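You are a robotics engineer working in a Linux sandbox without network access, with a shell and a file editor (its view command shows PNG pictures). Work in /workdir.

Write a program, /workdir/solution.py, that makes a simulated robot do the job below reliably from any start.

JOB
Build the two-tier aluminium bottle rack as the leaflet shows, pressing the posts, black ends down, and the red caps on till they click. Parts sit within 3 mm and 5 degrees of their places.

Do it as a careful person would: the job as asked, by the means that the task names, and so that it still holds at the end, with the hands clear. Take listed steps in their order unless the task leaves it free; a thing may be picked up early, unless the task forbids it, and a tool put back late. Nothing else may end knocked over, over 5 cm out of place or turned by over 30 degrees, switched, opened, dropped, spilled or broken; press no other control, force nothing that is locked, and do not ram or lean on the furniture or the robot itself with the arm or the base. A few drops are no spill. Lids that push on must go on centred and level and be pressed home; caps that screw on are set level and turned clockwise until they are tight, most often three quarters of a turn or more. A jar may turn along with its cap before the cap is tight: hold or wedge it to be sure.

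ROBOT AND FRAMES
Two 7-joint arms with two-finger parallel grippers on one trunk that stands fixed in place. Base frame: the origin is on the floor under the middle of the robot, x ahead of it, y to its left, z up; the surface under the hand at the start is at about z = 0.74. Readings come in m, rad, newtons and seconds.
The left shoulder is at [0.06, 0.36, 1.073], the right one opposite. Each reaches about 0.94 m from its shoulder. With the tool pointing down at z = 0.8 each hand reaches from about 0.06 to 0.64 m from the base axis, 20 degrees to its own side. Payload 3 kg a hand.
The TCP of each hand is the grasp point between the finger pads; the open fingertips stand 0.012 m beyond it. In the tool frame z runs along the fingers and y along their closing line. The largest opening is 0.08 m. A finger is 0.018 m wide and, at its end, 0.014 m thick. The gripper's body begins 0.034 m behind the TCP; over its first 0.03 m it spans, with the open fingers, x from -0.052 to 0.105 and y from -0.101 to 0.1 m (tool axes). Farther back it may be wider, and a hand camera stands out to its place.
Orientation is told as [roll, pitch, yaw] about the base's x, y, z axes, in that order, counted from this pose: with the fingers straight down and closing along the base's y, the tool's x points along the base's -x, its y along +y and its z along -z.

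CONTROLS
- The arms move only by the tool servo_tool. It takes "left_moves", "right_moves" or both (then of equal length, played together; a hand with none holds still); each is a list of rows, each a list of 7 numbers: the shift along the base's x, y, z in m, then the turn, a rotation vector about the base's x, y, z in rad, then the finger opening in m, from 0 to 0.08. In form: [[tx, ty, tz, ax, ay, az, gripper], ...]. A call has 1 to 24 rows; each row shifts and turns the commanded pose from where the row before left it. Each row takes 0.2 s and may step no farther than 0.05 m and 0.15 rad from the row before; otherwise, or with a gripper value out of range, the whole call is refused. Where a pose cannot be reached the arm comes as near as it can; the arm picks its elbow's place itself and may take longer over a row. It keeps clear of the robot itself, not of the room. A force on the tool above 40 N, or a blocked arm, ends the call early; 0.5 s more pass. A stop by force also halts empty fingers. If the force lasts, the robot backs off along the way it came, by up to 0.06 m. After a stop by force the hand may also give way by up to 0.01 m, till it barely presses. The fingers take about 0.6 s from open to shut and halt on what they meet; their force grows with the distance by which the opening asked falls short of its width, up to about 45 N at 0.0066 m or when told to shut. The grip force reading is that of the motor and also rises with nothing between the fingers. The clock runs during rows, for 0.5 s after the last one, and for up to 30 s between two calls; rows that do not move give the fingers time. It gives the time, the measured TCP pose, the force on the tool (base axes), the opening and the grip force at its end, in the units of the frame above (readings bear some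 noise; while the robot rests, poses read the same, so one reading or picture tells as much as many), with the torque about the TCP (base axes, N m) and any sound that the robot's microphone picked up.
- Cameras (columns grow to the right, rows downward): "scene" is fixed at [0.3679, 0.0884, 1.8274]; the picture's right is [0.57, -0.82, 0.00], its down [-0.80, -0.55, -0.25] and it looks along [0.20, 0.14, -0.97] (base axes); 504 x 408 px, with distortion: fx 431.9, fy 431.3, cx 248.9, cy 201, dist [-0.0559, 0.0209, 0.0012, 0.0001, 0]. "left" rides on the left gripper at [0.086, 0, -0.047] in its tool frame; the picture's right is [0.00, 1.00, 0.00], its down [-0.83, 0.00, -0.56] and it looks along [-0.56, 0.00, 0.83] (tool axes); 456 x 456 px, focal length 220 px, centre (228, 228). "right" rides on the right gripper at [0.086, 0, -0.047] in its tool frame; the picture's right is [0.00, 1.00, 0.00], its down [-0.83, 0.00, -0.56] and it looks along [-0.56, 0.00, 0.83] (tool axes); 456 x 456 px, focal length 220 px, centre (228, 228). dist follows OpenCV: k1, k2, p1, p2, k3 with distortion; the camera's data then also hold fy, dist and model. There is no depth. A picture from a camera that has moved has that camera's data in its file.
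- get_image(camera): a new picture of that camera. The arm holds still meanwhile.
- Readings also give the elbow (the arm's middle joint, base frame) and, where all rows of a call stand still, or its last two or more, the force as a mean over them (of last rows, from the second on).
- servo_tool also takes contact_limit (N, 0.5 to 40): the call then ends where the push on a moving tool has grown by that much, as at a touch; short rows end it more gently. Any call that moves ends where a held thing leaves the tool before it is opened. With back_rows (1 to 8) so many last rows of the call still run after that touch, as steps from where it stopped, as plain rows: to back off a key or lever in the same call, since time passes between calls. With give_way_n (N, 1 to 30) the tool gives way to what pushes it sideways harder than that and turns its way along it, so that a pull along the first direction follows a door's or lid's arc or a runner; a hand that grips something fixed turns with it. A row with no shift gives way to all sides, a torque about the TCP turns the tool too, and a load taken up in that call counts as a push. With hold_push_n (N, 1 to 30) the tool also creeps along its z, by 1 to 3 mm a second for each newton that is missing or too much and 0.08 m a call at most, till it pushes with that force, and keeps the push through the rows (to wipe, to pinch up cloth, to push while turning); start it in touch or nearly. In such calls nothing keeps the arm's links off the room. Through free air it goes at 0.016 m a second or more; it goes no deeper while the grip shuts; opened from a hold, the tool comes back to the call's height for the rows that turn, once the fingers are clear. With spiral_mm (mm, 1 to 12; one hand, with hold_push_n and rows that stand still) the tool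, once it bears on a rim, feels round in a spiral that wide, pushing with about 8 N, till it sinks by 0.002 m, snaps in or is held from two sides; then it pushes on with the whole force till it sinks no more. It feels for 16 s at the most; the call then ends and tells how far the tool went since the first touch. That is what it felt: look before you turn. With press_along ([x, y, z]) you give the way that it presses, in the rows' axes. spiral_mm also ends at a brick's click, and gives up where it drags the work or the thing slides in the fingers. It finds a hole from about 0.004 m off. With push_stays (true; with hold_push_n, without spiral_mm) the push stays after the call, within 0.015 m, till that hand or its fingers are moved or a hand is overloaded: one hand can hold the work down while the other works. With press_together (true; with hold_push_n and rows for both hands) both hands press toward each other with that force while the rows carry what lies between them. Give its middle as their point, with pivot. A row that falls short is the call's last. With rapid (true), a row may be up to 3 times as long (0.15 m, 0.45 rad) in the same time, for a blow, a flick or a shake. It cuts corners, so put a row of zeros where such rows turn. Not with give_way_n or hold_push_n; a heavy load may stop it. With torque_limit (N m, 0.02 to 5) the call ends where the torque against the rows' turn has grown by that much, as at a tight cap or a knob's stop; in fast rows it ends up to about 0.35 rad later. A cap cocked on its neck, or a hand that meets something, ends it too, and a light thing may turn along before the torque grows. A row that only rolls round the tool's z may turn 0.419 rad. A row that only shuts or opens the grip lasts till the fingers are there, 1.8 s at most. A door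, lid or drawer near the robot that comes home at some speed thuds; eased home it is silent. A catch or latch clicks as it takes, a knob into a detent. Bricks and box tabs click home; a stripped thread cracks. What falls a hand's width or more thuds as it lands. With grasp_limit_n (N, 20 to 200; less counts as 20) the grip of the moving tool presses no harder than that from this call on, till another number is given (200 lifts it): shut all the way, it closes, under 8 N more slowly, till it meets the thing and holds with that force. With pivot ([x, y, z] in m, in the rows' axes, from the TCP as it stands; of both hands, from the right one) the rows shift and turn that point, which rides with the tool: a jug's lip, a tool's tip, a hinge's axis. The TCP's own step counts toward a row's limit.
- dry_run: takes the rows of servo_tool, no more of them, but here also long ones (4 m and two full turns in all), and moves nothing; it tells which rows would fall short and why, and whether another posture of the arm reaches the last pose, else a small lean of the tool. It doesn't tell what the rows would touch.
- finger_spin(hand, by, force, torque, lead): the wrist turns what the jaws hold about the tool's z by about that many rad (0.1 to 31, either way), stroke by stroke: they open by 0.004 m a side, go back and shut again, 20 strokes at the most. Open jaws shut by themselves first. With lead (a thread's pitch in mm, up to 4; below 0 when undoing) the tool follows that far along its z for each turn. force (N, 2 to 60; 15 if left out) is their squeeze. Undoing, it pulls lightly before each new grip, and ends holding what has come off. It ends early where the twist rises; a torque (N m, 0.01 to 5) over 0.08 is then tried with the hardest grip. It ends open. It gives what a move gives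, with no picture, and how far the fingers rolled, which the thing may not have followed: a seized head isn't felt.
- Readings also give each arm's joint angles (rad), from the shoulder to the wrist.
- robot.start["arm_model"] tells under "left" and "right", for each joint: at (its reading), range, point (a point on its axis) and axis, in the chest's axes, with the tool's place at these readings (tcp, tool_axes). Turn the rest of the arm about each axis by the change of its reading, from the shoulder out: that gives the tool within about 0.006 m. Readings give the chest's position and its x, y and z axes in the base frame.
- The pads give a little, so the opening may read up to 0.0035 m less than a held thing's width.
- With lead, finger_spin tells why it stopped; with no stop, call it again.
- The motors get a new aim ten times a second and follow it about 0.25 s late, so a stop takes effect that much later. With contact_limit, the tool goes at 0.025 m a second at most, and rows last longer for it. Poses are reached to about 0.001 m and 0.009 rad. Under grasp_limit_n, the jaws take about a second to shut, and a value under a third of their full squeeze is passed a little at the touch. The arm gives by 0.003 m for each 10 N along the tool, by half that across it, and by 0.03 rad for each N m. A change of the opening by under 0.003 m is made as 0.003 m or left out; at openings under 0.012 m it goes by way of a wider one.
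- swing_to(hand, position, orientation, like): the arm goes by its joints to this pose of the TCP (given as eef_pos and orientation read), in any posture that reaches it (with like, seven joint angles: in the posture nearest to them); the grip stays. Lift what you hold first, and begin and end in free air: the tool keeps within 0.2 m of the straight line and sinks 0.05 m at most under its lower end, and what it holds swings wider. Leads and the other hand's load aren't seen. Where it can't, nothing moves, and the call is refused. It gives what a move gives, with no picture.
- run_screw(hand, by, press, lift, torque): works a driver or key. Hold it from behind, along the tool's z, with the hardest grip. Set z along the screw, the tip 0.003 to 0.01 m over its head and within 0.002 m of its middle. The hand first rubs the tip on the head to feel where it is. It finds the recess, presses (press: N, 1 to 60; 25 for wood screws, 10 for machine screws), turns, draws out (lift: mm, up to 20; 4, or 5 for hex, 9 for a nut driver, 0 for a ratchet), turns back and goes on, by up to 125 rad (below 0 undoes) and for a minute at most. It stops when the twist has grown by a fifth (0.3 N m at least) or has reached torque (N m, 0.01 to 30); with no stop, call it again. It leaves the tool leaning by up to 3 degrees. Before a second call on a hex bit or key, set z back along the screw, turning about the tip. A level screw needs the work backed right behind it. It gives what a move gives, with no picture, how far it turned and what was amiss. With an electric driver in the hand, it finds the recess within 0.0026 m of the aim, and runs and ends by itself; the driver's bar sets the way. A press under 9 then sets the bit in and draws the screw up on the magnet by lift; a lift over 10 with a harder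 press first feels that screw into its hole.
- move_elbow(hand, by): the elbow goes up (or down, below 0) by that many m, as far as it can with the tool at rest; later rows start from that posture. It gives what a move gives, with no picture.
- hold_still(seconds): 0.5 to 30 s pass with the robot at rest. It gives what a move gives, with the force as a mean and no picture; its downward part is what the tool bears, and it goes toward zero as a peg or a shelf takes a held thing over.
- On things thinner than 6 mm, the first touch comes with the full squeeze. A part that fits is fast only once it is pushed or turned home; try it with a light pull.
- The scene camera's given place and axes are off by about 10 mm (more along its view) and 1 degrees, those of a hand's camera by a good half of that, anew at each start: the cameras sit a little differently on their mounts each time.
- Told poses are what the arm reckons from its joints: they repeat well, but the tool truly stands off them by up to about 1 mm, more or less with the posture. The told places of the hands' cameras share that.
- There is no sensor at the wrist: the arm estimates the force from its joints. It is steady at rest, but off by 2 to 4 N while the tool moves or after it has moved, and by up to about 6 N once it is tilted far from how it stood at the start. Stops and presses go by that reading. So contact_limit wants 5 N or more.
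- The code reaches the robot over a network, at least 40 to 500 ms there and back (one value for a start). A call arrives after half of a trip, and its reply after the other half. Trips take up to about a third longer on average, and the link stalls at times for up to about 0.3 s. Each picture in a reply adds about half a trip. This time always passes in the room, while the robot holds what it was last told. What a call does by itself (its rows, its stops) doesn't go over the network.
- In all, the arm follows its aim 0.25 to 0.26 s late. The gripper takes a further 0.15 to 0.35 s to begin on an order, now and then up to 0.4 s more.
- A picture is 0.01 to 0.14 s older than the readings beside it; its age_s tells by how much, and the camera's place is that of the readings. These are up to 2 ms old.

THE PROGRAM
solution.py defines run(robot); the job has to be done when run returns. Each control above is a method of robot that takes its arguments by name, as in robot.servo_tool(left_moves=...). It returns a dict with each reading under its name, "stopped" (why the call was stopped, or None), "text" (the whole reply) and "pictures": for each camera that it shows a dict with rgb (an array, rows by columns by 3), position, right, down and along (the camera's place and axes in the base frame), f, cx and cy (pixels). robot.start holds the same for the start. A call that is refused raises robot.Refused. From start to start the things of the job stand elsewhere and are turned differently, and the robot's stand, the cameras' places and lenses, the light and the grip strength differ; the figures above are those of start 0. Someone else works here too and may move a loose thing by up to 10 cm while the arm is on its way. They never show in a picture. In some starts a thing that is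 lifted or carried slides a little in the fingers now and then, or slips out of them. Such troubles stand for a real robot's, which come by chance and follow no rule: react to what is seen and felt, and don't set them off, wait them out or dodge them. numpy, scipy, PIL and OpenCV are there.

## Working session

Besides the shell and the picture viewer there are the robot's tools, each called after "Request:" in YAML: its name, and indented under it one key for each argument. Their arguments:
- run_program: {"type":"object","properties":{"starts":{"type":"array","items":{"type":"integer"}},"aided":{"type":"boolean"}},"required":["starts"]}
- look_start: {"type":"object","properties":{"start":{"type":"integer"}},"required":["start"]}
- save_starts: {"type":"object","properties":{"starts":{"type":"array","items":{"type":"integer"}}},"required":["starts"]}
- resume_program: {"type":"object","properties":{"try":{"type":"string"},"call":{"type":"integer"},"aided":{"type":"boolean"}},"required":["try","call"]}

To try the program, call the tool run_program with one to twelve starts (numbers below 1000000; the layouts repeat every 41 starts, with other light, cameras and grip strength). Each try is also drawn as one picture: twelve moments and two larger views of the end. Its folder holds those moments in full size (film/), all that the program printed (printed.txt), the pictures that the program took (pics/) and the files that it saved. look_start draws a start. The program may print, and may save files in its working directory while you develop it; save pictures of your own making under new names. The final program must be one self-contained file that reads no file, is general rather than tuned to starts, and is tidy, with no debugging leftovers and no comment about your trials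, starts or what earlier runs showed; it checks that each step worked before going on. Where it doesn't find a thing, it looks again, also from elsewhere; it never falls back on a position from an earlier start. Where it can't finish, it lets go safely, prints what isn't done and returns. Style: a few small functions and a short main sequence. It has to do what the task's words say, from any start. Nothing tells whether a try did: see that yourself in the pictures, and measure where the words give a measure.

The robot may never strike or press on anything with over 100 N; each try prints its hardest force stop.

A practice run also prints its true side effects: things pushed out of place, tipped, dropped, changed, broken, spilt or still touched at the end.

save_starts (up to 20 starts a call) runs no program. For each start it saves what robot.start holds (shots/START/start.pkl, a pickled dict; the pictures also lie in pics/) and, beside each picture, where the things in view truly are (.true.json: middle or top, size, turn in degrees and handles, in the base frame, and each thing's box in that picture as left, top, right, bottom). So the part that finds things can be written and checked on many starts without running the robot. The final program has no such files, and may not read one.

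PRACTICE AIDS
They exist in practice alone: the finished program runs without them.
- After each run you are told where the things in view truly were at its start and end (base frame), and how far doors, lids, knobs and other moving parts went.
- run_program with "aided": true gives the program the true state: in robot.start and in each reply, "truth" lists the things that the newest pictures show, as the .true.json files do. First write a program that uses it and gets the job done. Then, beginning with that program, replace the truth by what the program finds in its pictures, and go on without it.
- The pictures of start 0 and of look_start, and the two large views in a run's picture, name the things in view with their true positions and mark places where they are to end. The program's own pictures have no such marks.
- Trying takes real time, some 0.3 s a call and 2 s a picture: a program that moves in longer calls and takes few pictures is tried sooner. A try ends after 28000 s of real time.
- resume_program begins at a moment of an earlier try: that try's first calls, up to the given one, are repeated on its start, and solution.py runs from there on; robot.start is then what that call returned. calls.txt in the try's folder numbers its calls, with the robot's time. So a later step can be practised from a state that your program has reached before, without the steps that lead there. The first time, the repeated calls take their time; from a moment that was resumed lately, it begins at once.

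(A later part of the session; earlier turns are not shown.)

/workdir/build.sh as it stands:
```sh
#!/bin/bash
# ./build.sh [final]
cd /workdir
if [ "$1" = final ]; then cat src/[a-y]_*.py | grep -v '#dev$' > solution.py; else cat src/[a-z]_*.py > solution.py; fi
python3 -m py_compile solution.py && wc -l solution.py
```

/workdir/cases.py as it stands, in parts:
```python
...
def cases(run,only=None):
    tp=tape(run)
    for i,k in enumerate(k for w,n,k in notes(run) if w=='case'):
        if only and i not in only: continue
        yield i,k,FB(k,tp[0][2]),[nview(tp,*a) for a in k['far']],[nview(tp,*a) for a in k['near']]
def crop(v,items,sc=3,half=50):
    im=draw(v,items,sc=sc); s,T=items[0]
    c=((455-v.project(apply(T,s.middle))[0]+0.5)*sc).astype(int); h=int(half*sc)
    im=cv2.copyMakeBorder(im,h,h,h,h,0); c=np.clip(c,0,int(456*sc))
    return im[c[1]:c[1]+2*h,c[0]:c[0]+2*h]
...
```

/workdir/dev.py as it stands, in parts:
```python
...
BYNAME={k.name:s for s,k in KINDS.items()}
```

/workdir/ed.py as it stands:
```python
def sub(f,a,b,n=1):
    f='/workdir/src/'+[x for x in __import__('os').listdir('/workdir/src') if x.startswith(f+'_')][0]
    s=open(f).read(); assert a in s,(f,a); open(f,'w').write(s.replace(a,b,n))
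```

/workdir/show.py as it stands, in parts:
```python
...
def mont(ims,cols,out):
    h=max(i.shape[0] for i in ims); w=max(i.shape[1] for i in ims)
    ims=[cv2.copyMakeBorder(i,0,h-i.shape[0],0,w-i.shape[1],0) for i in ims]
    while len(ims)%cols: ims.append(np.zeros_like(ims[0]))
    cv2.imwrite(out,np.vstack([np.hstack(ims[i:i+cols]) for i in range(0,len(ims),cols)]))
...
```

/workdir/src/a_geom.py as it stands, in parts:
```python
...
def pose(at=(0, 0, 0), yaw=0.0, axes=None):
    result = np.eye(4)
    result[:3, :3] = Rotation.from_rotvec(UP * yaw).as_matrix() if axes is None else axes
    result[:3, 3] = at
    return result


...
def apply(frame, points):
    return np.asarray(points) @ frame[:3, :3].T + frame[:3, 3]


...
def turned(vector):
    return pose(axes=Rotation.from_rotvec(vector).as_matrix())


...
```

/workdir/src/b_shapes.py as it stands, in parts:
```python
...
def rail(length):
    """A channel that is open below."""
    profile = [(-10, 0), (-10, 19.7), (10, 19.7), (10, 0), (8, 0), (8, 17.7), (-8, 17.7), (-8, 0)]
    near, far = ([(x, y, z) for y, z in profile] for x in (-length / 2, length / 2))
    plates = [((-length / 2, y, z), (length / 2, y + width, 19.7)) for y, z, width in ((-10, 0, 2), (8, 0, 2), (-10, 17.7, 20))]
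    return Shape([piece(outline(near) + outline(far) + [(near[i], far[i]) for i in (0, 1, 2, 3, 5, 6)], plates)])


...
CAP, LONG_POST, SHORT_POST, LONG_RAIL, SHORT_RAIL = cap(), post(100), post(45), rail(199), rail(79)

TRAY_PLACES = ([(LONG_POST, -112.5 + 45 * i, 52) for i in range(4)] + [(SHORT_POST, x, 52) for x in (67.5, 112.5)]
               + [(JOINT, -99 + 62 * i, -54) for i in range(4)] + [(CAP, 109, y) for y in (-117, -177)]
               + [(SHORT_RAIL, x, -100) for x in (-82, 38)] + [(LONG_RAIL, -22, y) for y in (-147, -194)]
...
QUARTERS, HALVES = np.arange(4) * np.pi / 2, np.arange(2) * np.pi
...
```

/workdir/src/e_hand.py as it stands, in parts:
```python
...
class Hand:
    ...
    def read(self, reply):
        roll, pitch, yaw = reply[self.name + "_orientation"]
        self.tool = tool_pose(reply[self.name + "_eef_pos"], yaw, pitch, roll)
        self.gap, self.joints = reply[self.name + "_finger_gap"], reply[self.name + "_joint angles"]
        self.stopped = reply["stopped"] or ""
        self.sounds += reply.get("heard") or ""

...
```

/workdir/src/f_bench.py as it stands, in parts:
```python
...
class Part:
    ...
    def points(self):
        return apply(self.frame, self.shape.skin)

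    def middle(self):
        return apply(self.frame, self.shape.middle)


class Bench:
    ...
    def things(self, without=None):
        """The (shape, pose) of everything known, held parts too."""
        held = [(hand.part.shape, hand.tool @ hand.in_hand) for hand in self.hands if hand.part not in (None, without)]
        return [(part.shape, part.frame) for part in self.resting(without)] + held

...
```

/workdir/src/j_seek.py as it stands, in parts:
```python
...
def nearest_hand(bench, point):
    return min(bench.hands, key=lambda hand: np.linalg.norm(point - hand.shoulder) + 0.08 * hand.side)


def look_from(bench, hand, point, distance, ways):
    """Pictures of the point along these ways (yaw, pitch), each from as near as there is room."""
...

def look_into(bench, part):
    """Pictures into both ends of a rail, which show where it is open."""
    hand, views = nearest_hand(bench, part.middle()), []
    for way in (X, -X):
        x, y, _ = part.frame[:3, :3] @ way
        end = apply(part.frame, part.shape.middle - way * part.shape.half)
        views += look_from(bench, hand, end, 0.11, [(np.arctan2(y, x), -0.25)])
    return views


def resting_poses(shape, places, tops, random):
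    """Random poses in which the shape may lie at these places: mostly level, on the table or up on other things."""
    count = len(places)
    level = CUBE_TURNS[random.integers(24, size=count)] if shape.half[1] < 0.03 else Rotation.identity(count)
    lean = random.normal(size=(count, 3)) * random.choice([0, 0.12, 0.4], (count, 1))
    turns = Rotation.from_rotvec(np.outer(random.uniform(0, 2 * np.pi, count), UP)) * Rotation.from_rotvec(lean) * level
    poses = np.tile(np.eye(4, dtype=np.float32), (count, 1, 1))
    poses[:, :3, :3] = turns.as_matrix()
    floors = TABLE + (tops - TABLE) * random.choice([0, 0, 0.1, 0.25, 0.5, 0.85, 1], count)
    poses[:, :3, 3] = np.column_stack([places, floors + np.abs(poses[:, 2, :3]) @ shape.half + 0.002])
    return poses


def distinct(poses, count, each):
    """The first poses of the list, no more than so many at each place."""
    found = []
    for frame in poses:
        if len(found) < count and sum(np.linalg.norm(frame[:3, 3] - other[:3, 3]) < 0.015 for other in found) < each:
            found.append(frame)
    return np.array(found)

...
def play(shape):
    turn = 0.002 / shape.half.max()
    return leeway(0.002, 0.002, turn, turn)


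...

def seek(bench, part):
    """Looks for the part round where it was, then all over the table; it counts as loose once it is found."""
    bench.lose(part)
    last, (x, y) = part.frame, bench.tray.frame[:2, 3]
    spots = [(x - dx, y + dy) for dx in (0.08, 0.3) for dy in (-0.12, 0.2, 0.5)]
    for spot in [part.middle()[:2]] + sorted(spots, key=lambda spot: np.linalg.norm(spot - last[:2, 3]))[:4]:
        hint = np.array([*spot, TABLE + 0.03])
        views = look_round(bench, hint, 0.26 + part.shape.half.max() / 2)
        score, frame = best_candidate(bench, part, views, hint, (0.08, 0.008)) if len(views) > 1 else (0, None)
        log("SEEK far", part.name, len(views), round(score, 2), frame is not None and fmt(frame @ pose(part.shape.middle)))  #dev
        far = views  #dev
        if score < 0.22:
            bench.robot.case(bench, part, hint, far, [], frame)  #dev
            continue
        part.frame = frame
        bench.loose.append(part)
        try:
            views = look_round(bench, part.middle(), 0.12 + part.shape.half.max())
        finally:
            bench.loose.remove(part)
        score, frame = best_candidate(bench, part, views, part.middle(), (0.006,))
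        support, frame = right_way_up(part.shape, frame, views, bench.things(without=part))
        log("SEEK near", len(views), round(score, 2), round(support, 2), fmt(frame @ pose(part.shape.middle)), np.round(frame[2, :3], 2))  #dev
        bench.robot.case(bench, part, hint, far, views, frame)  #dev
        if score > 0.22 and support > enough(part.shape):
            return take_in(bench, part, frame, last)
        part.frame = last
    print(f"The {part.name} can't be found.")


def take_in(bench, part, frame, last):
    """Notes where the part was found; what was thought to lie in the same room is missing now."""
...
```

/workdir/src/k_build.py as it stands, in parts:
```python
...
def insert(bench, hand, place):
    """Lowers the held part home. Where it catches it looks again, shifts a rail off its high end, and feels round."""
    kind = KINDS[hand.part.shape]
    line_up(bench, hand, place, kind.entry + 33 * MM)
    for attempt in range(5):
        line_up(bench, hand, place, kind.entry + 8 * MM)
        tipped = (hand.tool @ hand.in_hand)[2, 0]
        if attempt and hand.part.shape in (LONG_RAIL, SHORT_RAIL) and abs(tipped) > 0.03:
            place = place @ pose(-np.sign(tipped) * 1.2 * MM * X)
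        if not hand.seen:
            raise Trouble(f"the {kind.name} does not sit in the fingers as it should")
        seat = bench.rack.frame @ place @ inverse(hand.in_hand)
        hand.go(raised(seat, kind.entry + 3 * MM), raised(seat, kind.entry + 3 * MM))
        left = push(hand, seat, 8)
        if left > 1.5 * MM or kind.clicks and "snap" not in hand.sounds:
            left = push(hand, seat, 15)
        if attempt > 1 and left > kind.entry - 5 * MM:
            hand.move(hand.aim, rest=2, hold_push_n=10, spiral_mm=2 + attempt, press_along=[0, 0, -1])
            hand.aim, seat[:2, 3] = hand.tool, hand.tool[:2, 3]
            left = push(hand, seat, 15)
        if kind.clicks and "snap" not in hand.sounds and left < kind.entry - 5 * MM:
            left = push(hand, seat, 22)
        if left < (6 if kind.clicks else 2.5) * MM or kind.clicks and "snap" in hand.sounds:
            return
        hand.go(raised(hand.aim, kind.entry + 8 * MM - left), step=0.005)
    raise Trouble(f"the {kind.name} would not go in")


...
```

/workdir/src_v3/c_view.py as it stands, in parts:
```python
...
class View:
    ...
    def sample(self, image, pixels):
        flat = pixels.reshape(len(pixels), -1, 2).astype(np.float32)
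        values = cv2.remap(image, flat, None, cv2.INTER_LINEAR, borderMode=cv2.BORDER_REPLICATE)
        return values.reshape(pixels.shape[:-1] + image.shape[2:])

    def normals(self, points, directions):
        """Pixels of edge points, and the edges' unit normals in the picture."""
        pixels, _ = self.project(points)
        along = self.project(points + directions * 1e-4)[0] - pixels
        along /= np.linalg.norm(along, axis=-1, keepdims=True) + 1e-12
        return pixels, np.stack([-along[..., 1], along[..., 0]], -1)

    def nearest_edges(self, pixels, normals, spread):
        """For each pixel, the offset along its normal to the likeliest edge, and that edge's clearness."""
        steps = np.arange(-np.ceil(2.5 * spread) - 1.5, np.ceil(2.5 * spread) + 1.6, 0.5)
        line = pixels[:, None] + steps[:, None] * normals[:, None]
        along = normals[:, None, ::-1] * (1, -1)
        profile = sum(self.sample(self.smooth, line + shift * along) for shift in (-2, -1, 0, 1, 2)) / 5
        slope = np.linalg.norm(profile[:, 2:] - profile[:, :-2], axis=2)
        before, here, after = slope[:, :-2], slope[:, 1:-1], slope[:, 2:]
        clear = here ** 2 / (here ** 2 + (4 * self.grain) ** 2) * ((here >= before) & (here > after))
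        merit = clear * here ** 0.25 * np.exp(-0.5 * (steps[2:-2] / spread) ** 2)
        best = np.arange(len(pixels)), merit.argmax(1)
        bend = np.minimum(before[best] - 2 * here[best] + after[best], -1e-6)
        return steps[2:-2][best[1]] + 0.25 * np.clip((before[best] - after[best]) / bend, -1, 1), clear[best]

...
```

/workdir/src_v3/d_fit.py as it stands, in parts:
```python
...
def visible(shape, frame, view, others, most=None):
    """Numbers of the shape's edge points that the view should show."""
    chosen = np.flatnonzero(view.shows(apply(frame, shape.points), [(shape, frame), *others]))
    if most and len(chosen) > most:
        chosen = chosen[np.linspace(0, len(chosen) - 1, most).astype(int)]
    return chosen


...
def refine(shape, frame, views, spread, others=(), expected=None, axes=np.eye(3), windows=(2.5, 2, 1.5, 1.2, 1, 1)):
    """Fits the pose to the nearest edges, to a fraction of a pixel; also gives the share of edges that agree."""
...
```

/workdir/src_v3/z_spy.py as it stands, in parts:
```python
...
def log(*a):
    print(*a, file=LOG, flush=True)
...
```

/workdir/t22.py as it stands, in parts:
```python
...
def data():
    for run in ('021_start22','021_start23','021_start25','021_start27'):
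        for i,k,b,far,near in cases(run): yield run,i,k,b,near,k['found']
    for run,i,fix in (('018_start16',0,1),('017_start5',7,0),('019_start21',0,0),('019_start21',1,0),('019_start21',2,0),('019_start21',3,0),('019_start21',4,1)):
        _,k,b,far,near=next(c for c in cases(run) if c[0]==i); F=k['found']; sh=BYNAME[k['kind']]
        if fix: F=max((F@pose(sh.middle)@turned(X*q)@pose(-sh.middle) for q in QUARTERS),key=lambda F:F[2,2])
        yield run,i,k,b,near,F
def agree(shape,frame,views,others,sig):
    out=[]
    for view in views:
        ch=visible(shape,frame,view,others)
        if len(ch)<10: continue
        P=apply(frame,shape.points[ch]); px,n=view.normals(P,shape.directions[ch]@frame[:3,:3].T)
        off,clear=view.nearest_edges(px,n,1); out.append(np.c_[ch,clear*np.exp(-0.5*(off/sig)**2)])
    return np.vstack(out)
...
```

Request:
run_program:
  starts: [28,32,34]

```text
start 28: the program ran to its end; ended at 622 s after 361 calls; force stops 0; side effects: none; picture: runs/022_start28/film.png
truly, at the start (base frame, m): rack base frame middle [0.643, 0.175, 0.765], turned 29.0 degrees; rack shelf middle [0.498, 0.507, 0.767], turned 168.0 degrees; rack shelf middle [0.745, 0.522, 0.773], turned -91.0 degrees; corner joint middle [0.674, -0.02, 0.775], turned -86.0 degrees; corner joint middle [0.678, -0.082, 0.775], turned -86.0 degrees; corner joint middle [0.683, -0.144, 0.775], turned -86.0 degrees; corner joint middle [0.687, -0.206, 0.775], turned -86.0 degrees; long rail middle [0.579, -0.098, 0.754], turned -86.0 degrees; short rail middle [0.621, -0.034, 0.754], turned -86.0 degrees; long rail middle [0.532, -0.101, 0.754], turned -86.0 degrees; short rail middle [0.63, -0.154, 0.754], turned -86.0 degrees; back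 guard rail middle [0.727, -0.108, 0.763], turned -86.0 degrees; long post middle [0.771, 0.008, 0.794], turned -86.0 degrees; long post middle [0.774, -0.037, 0.794], turned -86.0 degrees; long post middle [0.777, -0.082, 0.794], turned -86.0 degrees; long post middle [0.781, -0.127, 0.794], turned -86.0 degrees
truly, at the end (base frame, m): rack base frame middle [0.643, 0.175, 0.765], turned 29.0 degrees; rack shelf middle [0.498, 0.507, 0.767], turned 168.0 degrees; rack shelf middle [0.745, 0.522, 0.773], turned -91.0 degrees; corner joint middle [0.674, -0.02, 0.775], turned -86.0 degrees; corner joint middle [0.678, -0.082, 0.775], turned -86.0 degrees; corner joint middle [0.683, -0.144, 0.775], turned -86.0 degrees; corner joint middle [0.687, -0.206, 0.775], turned -86.0 degrees; long rail middle [0.579, -0.098, 0.754], turned -86.0 degrees; short rail middle [0.621, -0.034, 0.754], turned -86.0 degrees; long rail middle [0.532, -0.101, 0.754], turned -86.0 degrees; short rail middle [0.369, 0.092, 0.75], turned -150.0 degrees; back guard rail middle [0.727, -0.108, 0.763], turned -86.0 degrees; long post middle [0.771, 0.008, 0.794], turned -86.0 degrees; long post middle [0.774, -0.037, 0.794], turned -86.0 degrees; long post middle [0.777, -0.082, 0.794], turned -86.0 degrees; long post middle [0.781, -0.127, 0.794], turned -86.0 degrees

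start 32: the program ran to its end; ended at 387 s after 205 calls; force stops 0; side effects: none; picture: runs/022_start32/film.png
truly, at the start (base frame, m): rack base frame middle [0.662, 0.281, 0.765], turned -92.0 degrees; rack shelf middle [0.524, 0.563, 0.771], turned 118.0 degrees; rack shelf middle [0.731, 0.642, 0.773], turned 86.0 degrees; corner joint middle [0.68, 0.077, 0.775], turned -90.0 degrees; corner joint middle [0.68, 0.015, 0.775], turned -90.0 degrees; corner joint middle [0.68, -0.047, 0.775], turned -90.0 degrees; corner joint middle [0.68, -0.109, 0.775], turned -90.0 degrees; long rail middle [0.58, 0.007, 0.754], turned -90.0 degrees; short rail middle [0.627, 0.067, 0.754], turned -90.0 degrees; long rail middle [0.533, 0.007, 0.754], turned -90.0 degrees; short rail middle [0.627, -0.053, 0.754], turned -90.0 degrees; back guard rail middle [0.727, -0.015, 0.763], turned -90.0 degrees; long post middle [0.779, 0.098, 0.794], turned -90.0 degrees; long post middle [0.779, 0.053, 0.794], turned -90.0 degrees; long post middle [0.779, 0.008, 0.794], turned -90.0 degrees; long post middle [0.779, -0.037, 0.794], turned -90.0 degrees
truly, at the end (base frame, m): rack base frame middle [0.662, 0.281, 0.765], turned -92.0 degrees; rack shelf middle [0.524, 0.563, 0.771], turned 118.0 degrees; rack shelf middle [0.731, 0.642, 0.773], turned 86.0 degrees; corner joint middle [0.68, 0.077, 0.775], turned -90.0 degrees; corner joint middle [0.68, 0.015, 0.775], turned -90.0 degrees; corner joint middle [0.68, -0.047, 0.775], turned -90.0 degrees; corner joint middle [0.68, -0.109, 0.775], turned -90.0 degrees; long rail middle [0.58, 0.007, 0.754], turned -90.0 degrees; short rail middle [0.627, 0.067, 0.754], turned -90.0 degrees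; long rail middle [0.533, 0.007, 0.754], turned -90.0 degrees; short rail middle [0.382, 0.027, 0.75], turned -179.0 degrees; back guard rail middle [0.727, -0.015, 0.763], turned -90.0 degrees; long post middle [0.779, 0.098, 0.794], turned -90.0 degrees; long post middle [0.779, 0.053, 0.794], turned -90.0 degrees; long post middle [0.779, 0.008, 0.794], turned -90.0 degrees; long post middle [0.779, -0.037, 0.794], turned -90.0 degrees
EXC Trouble('the short rail is not where it was')

start 34: the program ran to its end; ended at 233 s after 142 calls; force stops 0; side effects: none; picture: runs/022_start34/film.png
truly, at the start (base frame, m): rack base frame middle [0.634, 0.248, 0.765], turned -109.0 degrees; rack shelf middle [0.531, 0.542, 0.771], turned -5.0 degrees; rack shelf middle [0.736, 0.571, 0.773], turned -90.0 degrees; corner joint middle [0.68, 0.027, 0.775], turned -90.0 degrees; corner joint middle [0.68, -0.035, 0.775], turned -90.0 degrees; corner joint middle [0.68, -0.097, 0.775], turned -90.0 degrees; corner joint middle [0.68, -0.159, 0.775], turned -90.0 degrees; long rail middle [0.58, -0.043, 0.754], turned -90.0 degrees; short rail middle [0.627, 0.017, 0.754], turned -90.0 degrees; long rail middle [0.533, -0.043, 0.754], turned -90.0 degrees; short rail middle [0.627, -0.103, 0.754], turned -90.0 degrees; back guard rail middle [0.727, -0.065, 0.763], turned -90.0 degrees; long post middle [0.779, 0.048, 0.794], turned -90.0 degrees; long post middle [0.779, 0.003, 0.794], turned -90.0 degrees; long post middle [0.779, -0.042, 0.794], turned -90.0 degrees; long post middle [0.779, -0.087, 0.794], turned -90.0 degrees
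truly, at the end (base frame, m): rack base frame middle [0.634, 0.248, 0.765], turned -109.0 degrees; rack shelf middle [0.531, 0.542, 0.771], turned -5.0 degrees; rack shelf middle [0.736, 0.571, 0.773], turned -90.0 degrees; corner joint middle [0.68, 0.027, 0.775], turned -90.0 degrees; corner joint middle [0.68, -0.035, 0.775], turned -90.0 degrees; corner joint middle [0.68, -0.097, 0.775], turned -90.0 degrees; corner joint middle [0.68, -0.159, 0.775], turned -90.0 degrees; long rail middle [0.58, -0.043, 0.754], turned -90.0 degrees; short rail middle [0.627, 0.017, 0.754], turned -90.0 degrees; long rail middle [0.533, -0.043, 0.754], turned -90.0 degrees; short rail middle [0.371, -0.032, 0.75], turned -164.0 degrees; back guard rail middle [0.727, -0.065, 0.763], turned -90.0 degrees; long post middle [0.779, 0.048, 0.794], turned -90.0 degrees; long post middle [0.779, 0.003, 0.794], turned -90.0 degrees; long post middle [0.779, -0.042, 0.794], turned -90.0 degrees; long post middle [0.779, -0.087, 0.794], turned -90.0 degrees
EXC Trouble('the short rail left the fingers')
```

```bash
cd /workdir && cat > t23.py <<'E'
from t22 import *
ims=[]
for run in ('022_start28','022_start32','022_start34'):
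  for i,k,b,far,near in cases(run):
    sh=BYNAME[k['kind']]; others=b.things(); F=refine(sh,k['found'],near,2*play(sh),others)[1]; res=[]
    for q in QUARTERS:
        G=F@pose(sh.middle)@turned(X*q)@pose(-sh.middle)
        G=refine(sh,G,near,play(sh),others,windows=(1.5,1,1))[1]; r=[]
        for V in (near[:-2],near[-2:]):
            a=agree(sh,G,V,others,0.9); end=np.abs(sh.directions[a[:,0].astype(int),0])<0.5
            r+=[(a[:,1]-.45).sum(),(a[end,1]-.45).sum()]
        res.append(r)
    res=np.array(res); print(run[4:],i,k['kind'][:5],len(near),np.round(F[2,:3]).astype(int),np.round(res[0]-res[1:].max(0)).astype(int))
    if run.endswith('28') and i>0 or i==2: ims+=[crop(v,[(sh,F)],2,60) for v in near[-2:]]
mont(ims[:12],6,'m.jpg')
E
python3 t23.py
```

```text
start28 0 short 7 [0 0 1] [18  4 14  3]
start28 1 long  7 [0 0 1] [53 13 27  7]
start28 2 short 8 [0 0 1] [ 7 17 -7  1]
start28 3 short 8 [0 1 0] [ 9  4  7 12]
start28 4 short 8 [ 0  0 -1] [100  58  29  28]
start28 5 short 8 [ 0 -1  0] [-4 -5 13 17]
start32 0 short 7 [0 0 1] [10  8  4  3]
start32 1 long  7 [0 0 1] [27 11 15  6]
start32 2 short 8 [0 0 1] [ 2  8 -5  4]
start32 3 short 8 [0 1 0] [-6 -6 -4  0]
start34 0 short 7 [0 0 1] [-4  1  6  3]
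start34 1 long  7 [0 0 1] [-1  3 15 10]
start34 2 short 8 [0 0 1] [-8 18 -3  6]
```

View /workdir/m.jpg

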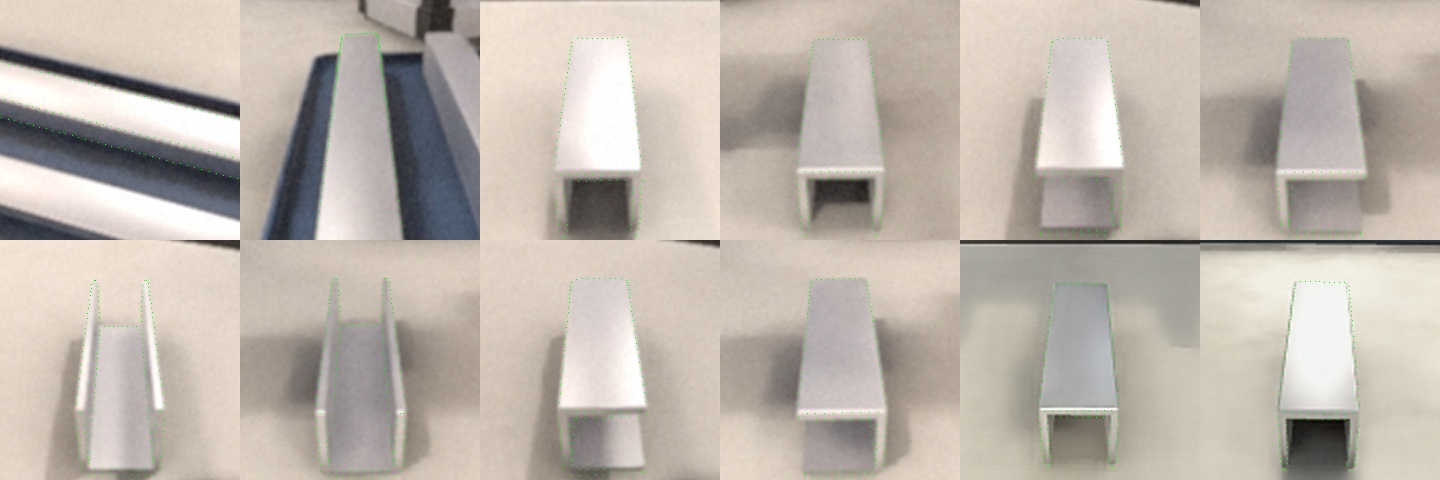

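```bash
cd /workdir && cat > t24.py <<'E'
from t22 import *
def strength(shape,frame,views,others):
    out=[]
    for view in views:
        ch=visible(shape,frame,view,others)
        ch=ch[np.abs(shape.directions[ch,0])<0.5]
        if len(ch)<3: continue
        P=apply(frame,shape.points[ch]); px,n=view.normals(P,shape.directions[ch]@frame[:3,:3].T)
        steps=np.arange(-1.5,1.6,0.5); line=px[:,None]+steps[:,None]*n[:,None]; al=n[:,None,::-1]*(1,-1)
        prof=sum(view.sample(view.smooth,line+s*al) for s in (-1,0,1))/3
        sl=np.linalg.norm(prof[:,2:]-prof[:,:-2],axis=2)
        out.append(sl.max(1))
    return np.concatenate(out)
def alldata():
    for run in ('022_start28','022_start32','022_start34'):
        for i,k,b,far,near in cases(run): yield run,i,k,b,near,k['found']
    yield from data()
for run,i,k,b,near,F in alldata():
    sh=BYNAME[k['kind']]; others=b.things(); F=refine(sh,F,near,2*play(sh),others)[1]; res=[]
    if F[2,2]<-0.5 and run[:3]=='021': continue
    for q in QUARTERS:
        G=F@pose(sh.middle)@turned(X*q)@pose(-sh.middle)
        G=refine(sh,G,near,play(sh),others,windows=(1.5,1,1))[1]; r=[]
        for V in (near[-2:],near):
            s=strength(sh,G,V,others); r+=[np.log(s+1).mean(),np.sqrt(s).mean()]
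        a=agree(sh,G,near,others,0.9); end=np.abs(sh.directions[a[:,0].astype(int),0])<0.5; r+=[a[end,1].mean()*3]
        res.append(r)
    res=np.array(res); print(run[4:],i,k['kind'][:5],len(near),np.round(F[2,:3]).astype(int),np.round(100*(res[0]-res[1:].max(0))).astype(int))
E
python3 t24.py | awk '{printf "%s;  ", $0} NR%2==0{print ""}' | sed 's/  */ /g; s/\[ /[/g; s/start//g'
```

```text
28 0 short 7 [0 0 1] [11 22 11 16 9]; 28 1 long 7 [0 0 1] [19 30 10 17 17]; 
28 2 short 8 [0 0 1] [18 35 3 6 9]; 28 3 short 8 [0 1 0] [22 34 9 15 11]; 
28 4 short 8 [0 0 -1] [41 53 35 49 42]; 28 5 short 8 [0 -1 0] [16 24 8 12 9]; 
32 0 short 7 [0 0 1] [23 39 8 11 8]; 32 1 long 7 [0 0 1] [13 29 14 30 14]; 
32 2 short 8 [0 0 1] [24 51 13 25 5]; 32 3 short 8 [0 1 0] [0 1 -5 -7 -4]; 
34 0 short 7 [0 0 1] [23 43 15 24 12]; 34 1 long 7 [0 0 1] [32 48 19 32 8]; 
34 2 short 8 [0 0 1] [20 45 12 19 9]; 22 0 short 6 [0 0 1] [0 1 1 1 10]; 
22 1 long 6 [0 0 1] [1 2 1 2 8]; 22 2 long 6 [0 0 1] [-8 -14 7 13 3]; 
22 3 long 6 [0 1 0] [-14 -26 2 2 26]; 22 5 long 6 [0 -1 0] [7 13 3 4 10]; 
23 0 short 6 [0 0 1] [5 -5 10 13 11]; 23 1 long 6 [0 0 1] [4 9 12 20 8]; 
23 2 short 6 [0 0 1] [1 3 -4 -3 -5]; 23 3 short 6 [0 1 0] [20 28 9 13 8]; 
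23 5 short 6 [0 -1 0] [20 27 16 22 22]; 25 0 short 6 [0 0 1] [-4 -26 12 23 9]; 
25 1 long 6 [0 0 1] [5 -4 1 1 12]; 25 2 short 6 [0 0 1] [-3 -13 1 -2 9]; 
25 3 short 6 [0 1 0] [-9 -17 8 14 14]; 25 5 short 6 [0 -1 0] [13 27 9 18 11]; 
27 0 short 6 [0 0 1] [3 5 14 25 16]; 27 1 long 6 [0 0 1] [1 4 9 18 15]; 
27 2 short 6 [0 0 1] [-25 -47 -14 -27 -6]; 27 3 short 6 [0 1 0] [4 4 11 20 17]; 
27 5 short 6 [0 -1 0] [14 26 15 24 10]; 16 0 short 6 [0 0 1] [-1 -11 1 2 3]; 
5 7 long 6 [0 0 -1] [9 11 47 80 52]; 21 0 short 6 [0 0 -1] [52 75 56 89 58]; 
21 1 long 6 [0 -1 0] [-20 -42 -13 -26 -23]; 21 2 long 6 [0 0 -1] [101 178 62 109 61]; 
21 3 long 6 [0 -1 0] [-13 -27 2 3 -9]; 21 4 long 6 [0 0 1] [-13 -18 -2 -1 -2]; 
```

```bash
cd /workdir && python3 - <<'E'
from ed import sub
sub('c','''    def nearest_edges(self, pixels, normals, spread):
        """For each pixel, the offset along its normal to the likeliest edge, and that edge's clearness."""
        steps = np.arange(-np.ceil(2.5 * spread) - 1.5, np.ceil(2.5 * spread) + 1.6, 0.5)
        line = pixels[:, None] + steps[:, None] * normals[:, None]
        along = normals[:, None, ::-1] * (1, -1)
        profile = sum(self.sample(self.smooth, line + shift * along) for shift in (-2, -1, 0, 1, 2)) / 5
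        slope = np.linalg.norm(profile[:, 2:] - profile[:, :-2], axis=2)
''','''    def slopes(self, pixels, normals, steps):
        """How fast the colour changes along each normal, at all steps but the first and the last."""
        line = pixels[:, None] + steps[:, None] * normals[:, None]
        along = normals[:, None, ::-1] * (1, -1)
        profile = sum(self.sample(self.smooth, line + shift * along) for shift in (-2, -1, 0, 1, 2)) / 5
        return np.linalg.norm(profile[:, 2:] - profile[:, :-2], axis=2)

    def nearest_edges(self, pixels, normals, spread):
        """For each pixel, the offset along its normal to the likeliest edge, and that edge's clearness."""
        steps = np.arange(-np.ceil(2.5 * spread) - 1.5, np.ceil(2.5 * spread) + 1.6, 0.5)
        slope = self.slopes(pixels, normals, steps)
''')
s=open('src/j_seek.py').read()
a=s.index('def look_into'); b=s.index('def resting_poses')
sub('j',s[a:b],'')
sub('j','''def seek(bench, part):''','''def look_into(bench, part):
    """Pictures into both ends of a rail."""
    hand, views = nearest_hand(bench, part.middle()), []
    for way in (X, -X):
        x, y, _ = part.frame[:3, :3] @ way
        end = apply(part.frame, part.shape.middle - way * part.shape.half)
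        views += look_from(bench, hand, end, 0.11, [(np.arctan2(y, x), -0.25)])
    return views


def find_open_side(part, views, others):
    """Rolls a rail's pose about its length to where the edges of its ends show most sharply."""
    def sharpness(frame):
        slopes = [[0]]
        for view in views:
            chosen = visible(shape, frame, view, others)
            chosen = chosen[shape.directions[chosen, 0] == 0]
            if len(chosen):
                edges = view.normals(apply(frame, shape.points[chosen]), shape.directions[chosen] @ frame[:3, :3].T)
                slopes.append(view.slopes(*edges, np.arange(-1.5, 1.6, 0.5)).max(1))
        return np.sqrt(np.concatenate(slopes)).mean()

    shape = part.shape
    rolled = [part.frame @ pose(shape.middle) @ turned(X * turn) @ pose(-shape.middle) for turn in QUARTERS]
    rolled = [refine(shape, frame, views, play(shape) / 4, others)[1] for frame in rolled]
    log("   open", [(np.round(f[2, :3], 1), round(float(sharpness(f)), 2)) for f in rolled])  #dev
    part.frame = max(rolled, key=sharpness)


def seek(bench, part):''')
sub('j','''            return take_in(bench, part, frame, last)
''','''            take_in(bench, part, frame, last)
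            if part.shape in RAILS:
                find_open_side(part, look_into(bench, part) or views, bench.things(without=part))
            return
''')
sub('b','''
TRAY_PLACES =''','''RAILS = LONG_RAIL, SHORT_RAIL

TRAY_PLACES =''')
sub('k','hand.part.shape in (LONG_RAIL, SHORT_RAIL)','hand.part.shape in RAILS')
E
python3 - <<'E'
from cases import *
import dev
for run in ('022_start28','022_start32','022_start34'):
  for i,k,b,far,near in cases(run):
    sh=BYNAME[k['kind']]; others=b.things(); F=refine(sh,k['found'],near[:6],2*play(sh),others)[1]
    if len(near)<8: continue
    p=Part(sh,F); find_open_side(p,near[6:],others); print(run,i,np.round(F[2,:3]),np.round(p.frame[2,:3]))
E
sed -i 's/^DROPS = .*/DROPS = 0.0/' src/z_spy.py; ./build.sh
```

```text
   open [(array([-0., -0.,  1.]), 4.14), (array([-0.,  1.,  0.]), 3.78), (array([ 0.,  0., -1.]), 2.84), (array([-0., -1., -0.]), 3.71)]
022_start28 2 [-0. -0.  1.] [-0. -0.  1.]
   open [(array([-0.,  1.,  0.]), 3.6), (array([ 0., -0., -1.]), 2.55), (array([-0., -1.,  0.]), 3.26), (array([-0., -0.,  1.]), 3.31)]
022_start28 3 [-0.  1.  0.] [-0.  1.  0.]
   open [(array([ 0., -0., -1.]), 3.44), (array([ 0., -1.,  0.]), 2.91), (array([ 0., -0.,  1.]), 2.68), (array([0., 1., 0.]), 2.74)]
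022_start28 4 [-0.  0. -1.] [ 0. -0. -1.]
   open [(array([-0., -1., -0.]), 3.84), (array([-0., -0.,  1.]), 3.65), (array([-0.,  1.,  0.]), 3.44), (array([-0.,  0., -1.]), 2.7)]
022_start28 5 [-0. -1. -0.] [-0. -1. -0.]
   open [(array([ 0., -0.,  1.]), 4.68), (array([0., 1., 0.]), 4.18), (array([ 0.,  0., -1.]), 3.11), (array([ 0., -1., -0.]), 4.3)]
022_start32 2 [ 0. -0.  1.] [ 0. -0.  1.]
   open [(array([ 0.,  1., -0.]), 0.9), (array([-0., -0., -1.]), 0.81), (array([ 0., -1.,  0.]), 0.88), (array([0., 0., 1.]), 0.89)]
022_start32 3 [ 0.  1. -0.] [ 0.  1. -0.]
   open [(array([ 0., -0.,  1.]), 4.61), (array([0., 1., 0.]), 4.07), (array([ 0.,  0., -1.]), 3.06), (array([ 0., -1., -0.]), 4.19)]
022_start34 2 [ 0. -0.  1.] [ 0. -0.  1.]
1595 solution.py
```

Request:
run_program:
  starts: [16,17,32,34]

```text
start 16: the program ran to its end; ended at 772 s after 442 calls; force stops 0; side effects: none; picture: runs/023_start16/film.png
truly, at the start (base frame, m): rack base frame middle [0.561, 0.196, 0.765], turned -27.0 degrees; rack shelf middle [0.495, 0.458, 0.767], turned -102.0 degrees; rack shelf middle [0.731, 0.537, 0.773], turned -91.0 degrees; corner joint middle [0.665, 0.016, 0.775], turned -89.0 degrees; corner joint middle [0.666, -0.046, 0.775], turned -89.0 degrees; corner joint middle [0.667, -0.108, 0.775], turned -89.0 degrees; corner joint middle [0.668, -0.17, 0.775], turned -89.0 degrees; long rail middle [0.566, -0.056, 0.754], turned -89.0 degrees; short rail middle [0.612, 0.005, 0.754], turned -89.0 degrees; long rail middle [0.519, -0.056, 0.754], turned -89.0 degrees; short rail middle [0.614, -0.115, 0.754], turned -89.0 degrees; back guard rail middle [0.713, -0.075, 0.763], turned -89.0 degrees; long post middle [0.763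, 0.038, 0.794], turned -89.0 degrees; long post middle [0.764, -0.007, 0.794], turned -89.0 degrees; long post middle [0.765, -0.052, 0.794], turned -89.0 degrees; long post middle [0.766, -0.097, 0.794], turned -89.0 degrees
truly, at the end (base frame, m): rack base frame middle [0.394, 0.123, 0.765], turned 90.0 degrees; rack shelf middle [0.395, 0.123, 0.779], turned -90.0 degrees; rack shelf middle [0.395, 0.123, 0.903], turned -90.0 degrees; corner joint middle [0.438, 0.021, 0.879], turned 90.0 degrees; corner joint middle [0.436, 0.226, 0.879], turned -180.0 degrees; corner joint middle [0.352, 0.02, 0.879], turned 1.0 degrees; corner joint middle [0.35, 0.226, 0.879], turned -90.0 degrees; long rail middle [0.345, 0.122, 0.878], turned -89.0 degrees; back guard rail middle [0.345, 0.123, 0.938], turned -90.0 degrees; long post middle [0.443, 0.233, 0.818], turned -89.0 degrees; long post middle [0.345, 0.013, 0.818], turned -89.0 degrees; long post middle [0.343, 0.233, 0.818], turned -90.0 degrees; short post middle [0.345, 0.012, 0.915], turned -89.0 degrees; red end cap middle [0.443, 0.233, 0.903], turned -90.0 degrees; short post middle [0.343, 0.233, 0.915], turned -90.0 degrees; red end cap middle [0.445, 0.014, 0.903], turned -89.0 degrees
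The rack is built.

start 17: the program ran to its end; ended at 823 s after 437 calls; force stops 0; side effects: none; picture: runs/023_start17/film.png
truly, at the start (base frame, m): rack base frame middle [0.637, 0.22, 0.765], turned -112.0 degrees; rack shelf middle [0.499, 0.489, 0.768], turned 161.0 degrees; rack shelf middle [0.73, 0.539, 0.773], turned -86.0 degrees; corner joint middle [0.671, -0.033, 0.775], turned -88.0 degrees; corner joint middle [0.673, -0.095, 0.775], turned -88.0 degrees; corner joint middle [0.676, -0.157, 0.775], turned -88.0 degrees; corner joint middle [0.678, -0.219, 0.775], turned -88.0 degrees; long rail middle [0.574, -0.107, 0.754], turned -88.0 degrees; short rail middle [0.618, -0.045, 0.754], turned -88.0 degrees; long rail middle [0.527, -0.109, 0.754], turned -88.0 degrees; short rail middle [0.623, -0.165, 0.754], turned -88.0 degrees; back guard rail middle [0.721, -0.123, 0.763], turned -88.0 degrees; long post middle [0.769, -0.008, 0.794], turned -88.0 degrees; long post middle [0.771, -0.053, 0.794], turned -88.0 degrees; long post middle [0.772, -0.098, 0.794], turned -88.0 degrees; long post middle [0.774, -0.143, 0.794], turned -88.0 degrees
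truly, at the end (base frame, m): rack base frame middle [0.402, 0.075, 0.765], turned -91.0 degrees; rack shelf middle [0.402, 0.075, 0.779], turned 89.0 degrees; rack shelf middle [0.402, 0.075, 0.903], turned -91.0 degrees; corner joint middle [0.446, 0.177, 0.879], turned 179.0 degrees; corner joint middle [0.444, -0.029, 0.879], turned 89.0 degrees; corner joint middle [0.361, 0.179, 0.879], turned -91.0 degrees; corner joint middle [0.358, -0.028, 0.879], turned -1.0 degrees; long rail middle [0.353, 0.075, 0.878], turned -91.0 degrees; back guard rail middle [0.452, 0.074, 0.938], turned -91.0 degrees; long post middle [0.353, 0.186, 0.818], turned -91.0 degrees; long post middle [0.351, -0.034, 0.818], turned -90.0 degrees; short post middle [0.453, 0.184, 0.915], turned -91.0 degrees; red end cap middle [0.351, -0.034, 0.903], turned -91.0 degrees; short post middle [0.451, -0.036, 0.915], turned -91.0 degrees; red end cap middle [0.354, 0.186, 0.903], turned -90.0 degrees; yellow t-shirt middle [0.593, -0.42, 0.772], its own corners (two of the hem, then the upper outer ends) [[0.514, -0.425, 0.741], [0.586, -0.417, 0.741], [0.643, -0.519, 0.741], [0.538, -0.344, 0.741]], the middle of its top edge [0.677, -0.443, 0.745], 20% lying open
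The rack is built.

start 32: the program ran to its end; ended at 1024 s after 470 calls; force stops 0; side effects: none; picture: runs/023_start32/film.png
truly, at the start (base frame, m): rack base frame middle [0.662, 0.281, 0.765], turned -92.0 degrees; rack shelf middle [0.524, 0.563, 0.771], turned 118.0 degrees; rack shelf middle [0.731, 0.642, 0.773], turned 86.0 degrees; corner joint middle [0.68, 0.077, 0.775], turned -90.0 degrees; corner joint middle [0.68, 0.015, 0.775], turned -90.0 degrees; corner joint middle [0.68, -0.047, 0.775], turned -90.0 degrees; corner joint middle [0.68, -0.109, 0.775], turned -90.0 degrees; long rail middle [0.58, 0.007, 0.754], turned -90.0 degrees; short rail middle [0.627, 0.067, 0.754], turned -90.0 degrees; long rail middle [0.533, 0.007, 0.754], turned -90.0 degrees; short rail middle [0.627, -0.053, 0.754], turned -90.0 degrees; back guard rail middle [0.727, -0.015, 0.763], turned -90.0 degrees; long post middle [0.779, 0.098, 0.794], turned -90.0 degrees; long post middle [0.779, 0.053, 0.794], turned -90.0 degrees; long post middle [0.779, 0.008, 0.794], turned -90.0 degrees; long post middle [0.779, -0.037, 0.794], turned -90.0 degrees
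truly, at the end (base frame, m): rack base frame middle [0.385, 0.185, 0.765], turned -90.0 degrees; rack shelf middle [0.385, 0.186, 0.779], turned 90.0 degrees; rack shelf middle [0.385, 0.185, 0.903], turned 89.0 degrees; corner joint middle [0.343, 0.289, 0.879], turned -90.0 degrees; corner joint middle [0.342, 0.083, 0.879], turned 0.0 degrees; corner joint middle [0.429, 0.288, 0.879], turned 180.0 degrees; corner joint middle [0.427, 0.082, 0.879], turned 90.0 degrees; long rail middle [0.335, 0.186, 0.878], turned -90.0 degrees; short rail middle [0.386, 0.295, 0.878], turned 180.0 degrees; back guard rail middle [0.435, 0.185, 0.938], turned -90.0 degrees; long post middle [0.335, 0.076, 0.818], turned -90.0 degrees; long post middle [0.336, 0.296, 0.818], turned -91.0 degrees; long post middle [0.436, 0.295, 0.818], turned -90.0 degrees; short post middle [0.434, 0.075, 0.915], turned -91.0 degrees; red end cap middle [0.334, 0.076, 0.903], turned -91.0 degrees; short post middle [0.436, 0.295, 0.915], turned -91.0 degrees
The rack is built.

start 34: the program ran to its end; ended at 824 s after 441 calls; force stops 0; side effects: none; picture: runs/023_start34/film.png
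truly, at the start (base frame, m): rack base frame middle [0.634, 0.248, 0.765], turned -109.0 degrees; rack shelf middle [0.531, 0.542, 0.771], turned -5.0 degrees; rack shelf middle [0.736, 0.571, 0.773], turned -90.0 degrees; corner joint middle [0.68, 0.027, 0.775], turned -90.0 degrees; corner joint middle [0.68, -0.035, 0.775], turned -90.0 degrees; corner joint middle [0.68, -0.097, 0.775], turned -90.0 degrees; corner joint middle [0.68, -0.159, 0.775], turned -90.0 degrees; long rail middle [0.58, -0.043, 0.754], turned -90.0 degrees; short rail middle [0.627, 0.017, 0.754], turned -90.0 degrees; long rail middle [0.533, -0.043, 0.754], turned -90.0 degrees; short rail middle [0.627, -0.103, 0.754], turned -90.0 degrees; back guard rail middle [0.727, -0.065, 0.763], turned -90.0 degrees; long post middle [0.779, 0.048, 0.794], turned -90.0 degrees; long post middle [0.779, 0.003, 0.794], turned -90.0 degrees; long post middle [0.779, -0.042, 0.794], turned -90.0 degrees; long post middle [0.779, -0.087, 0.794], turned -90.0 degrees
truly, at the end (base frame, m): rack base frame middle [0.408, 0.135, 0.765], turned -90.0 degrees; rack shelf middle [0.409, 0.135, 0.779], turned 90.0 degrees; rack shelf middle [0.408, 0.135, 0.903], turned -90.0 degrees; corner joint middle [0.451, 0.238, 0.879], turned 179.0 degrees; corner joint middle [0.45, 0.032, 0.879], turned 89.0 degrees; corner joint middle [0.366, 0.239, 0.879], turned -90.0 degrees; corner joint middle [0.364, 0.033, 0.879], turned -1.0 degrees; long rail middle [0.358, 0.136, 0.878], turned -90.0 degrees; back guard rail middle [0.458, 0.135, 0.938], turned -91.0 degrees; long post middle [0.358, 0.026, 0.818], turned -90.0 degrees; long post middle [0.359, 0.245, 0.818], turned -91.0 degrees; short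 post middle [0.458, 0.245, 0.915], turned -90.0 degrees; red end cap middle [0.357, 0.026, 0.903], turned -91.0 degrees; short post middle [0.457, 0.025, 0.915], turned -90.0 degrees; red end cap middle [0.359, 0.246, 0.903], turned -90.0 degrees; yellow t-shirt middle [0.593, -0.37, 0.772], its own corners (two of the hem, then the upper outer ends) [[0.514, -0.375, 0.741], [0.586, -0.367, 0.741], [0.643, -0.469, 0.741], [0.538, -0.294, 0.741]], the middle of its top edge [0.677, -0.393, 0.745], 20% lying open
The rack is built.
```

```bash
cd /workdir && rm -rf src_v4 && cp -r src src_v4 && sed -i 's/^DROPS = .*/DROPS = 0.17/' src/z_spy.py; ./build.sh; du -sh runs; df -h . | tail -1
```

```text
1595 solution.py
4.3G	runs
/dev/vda        252G  5.8G   76G   8% /
```

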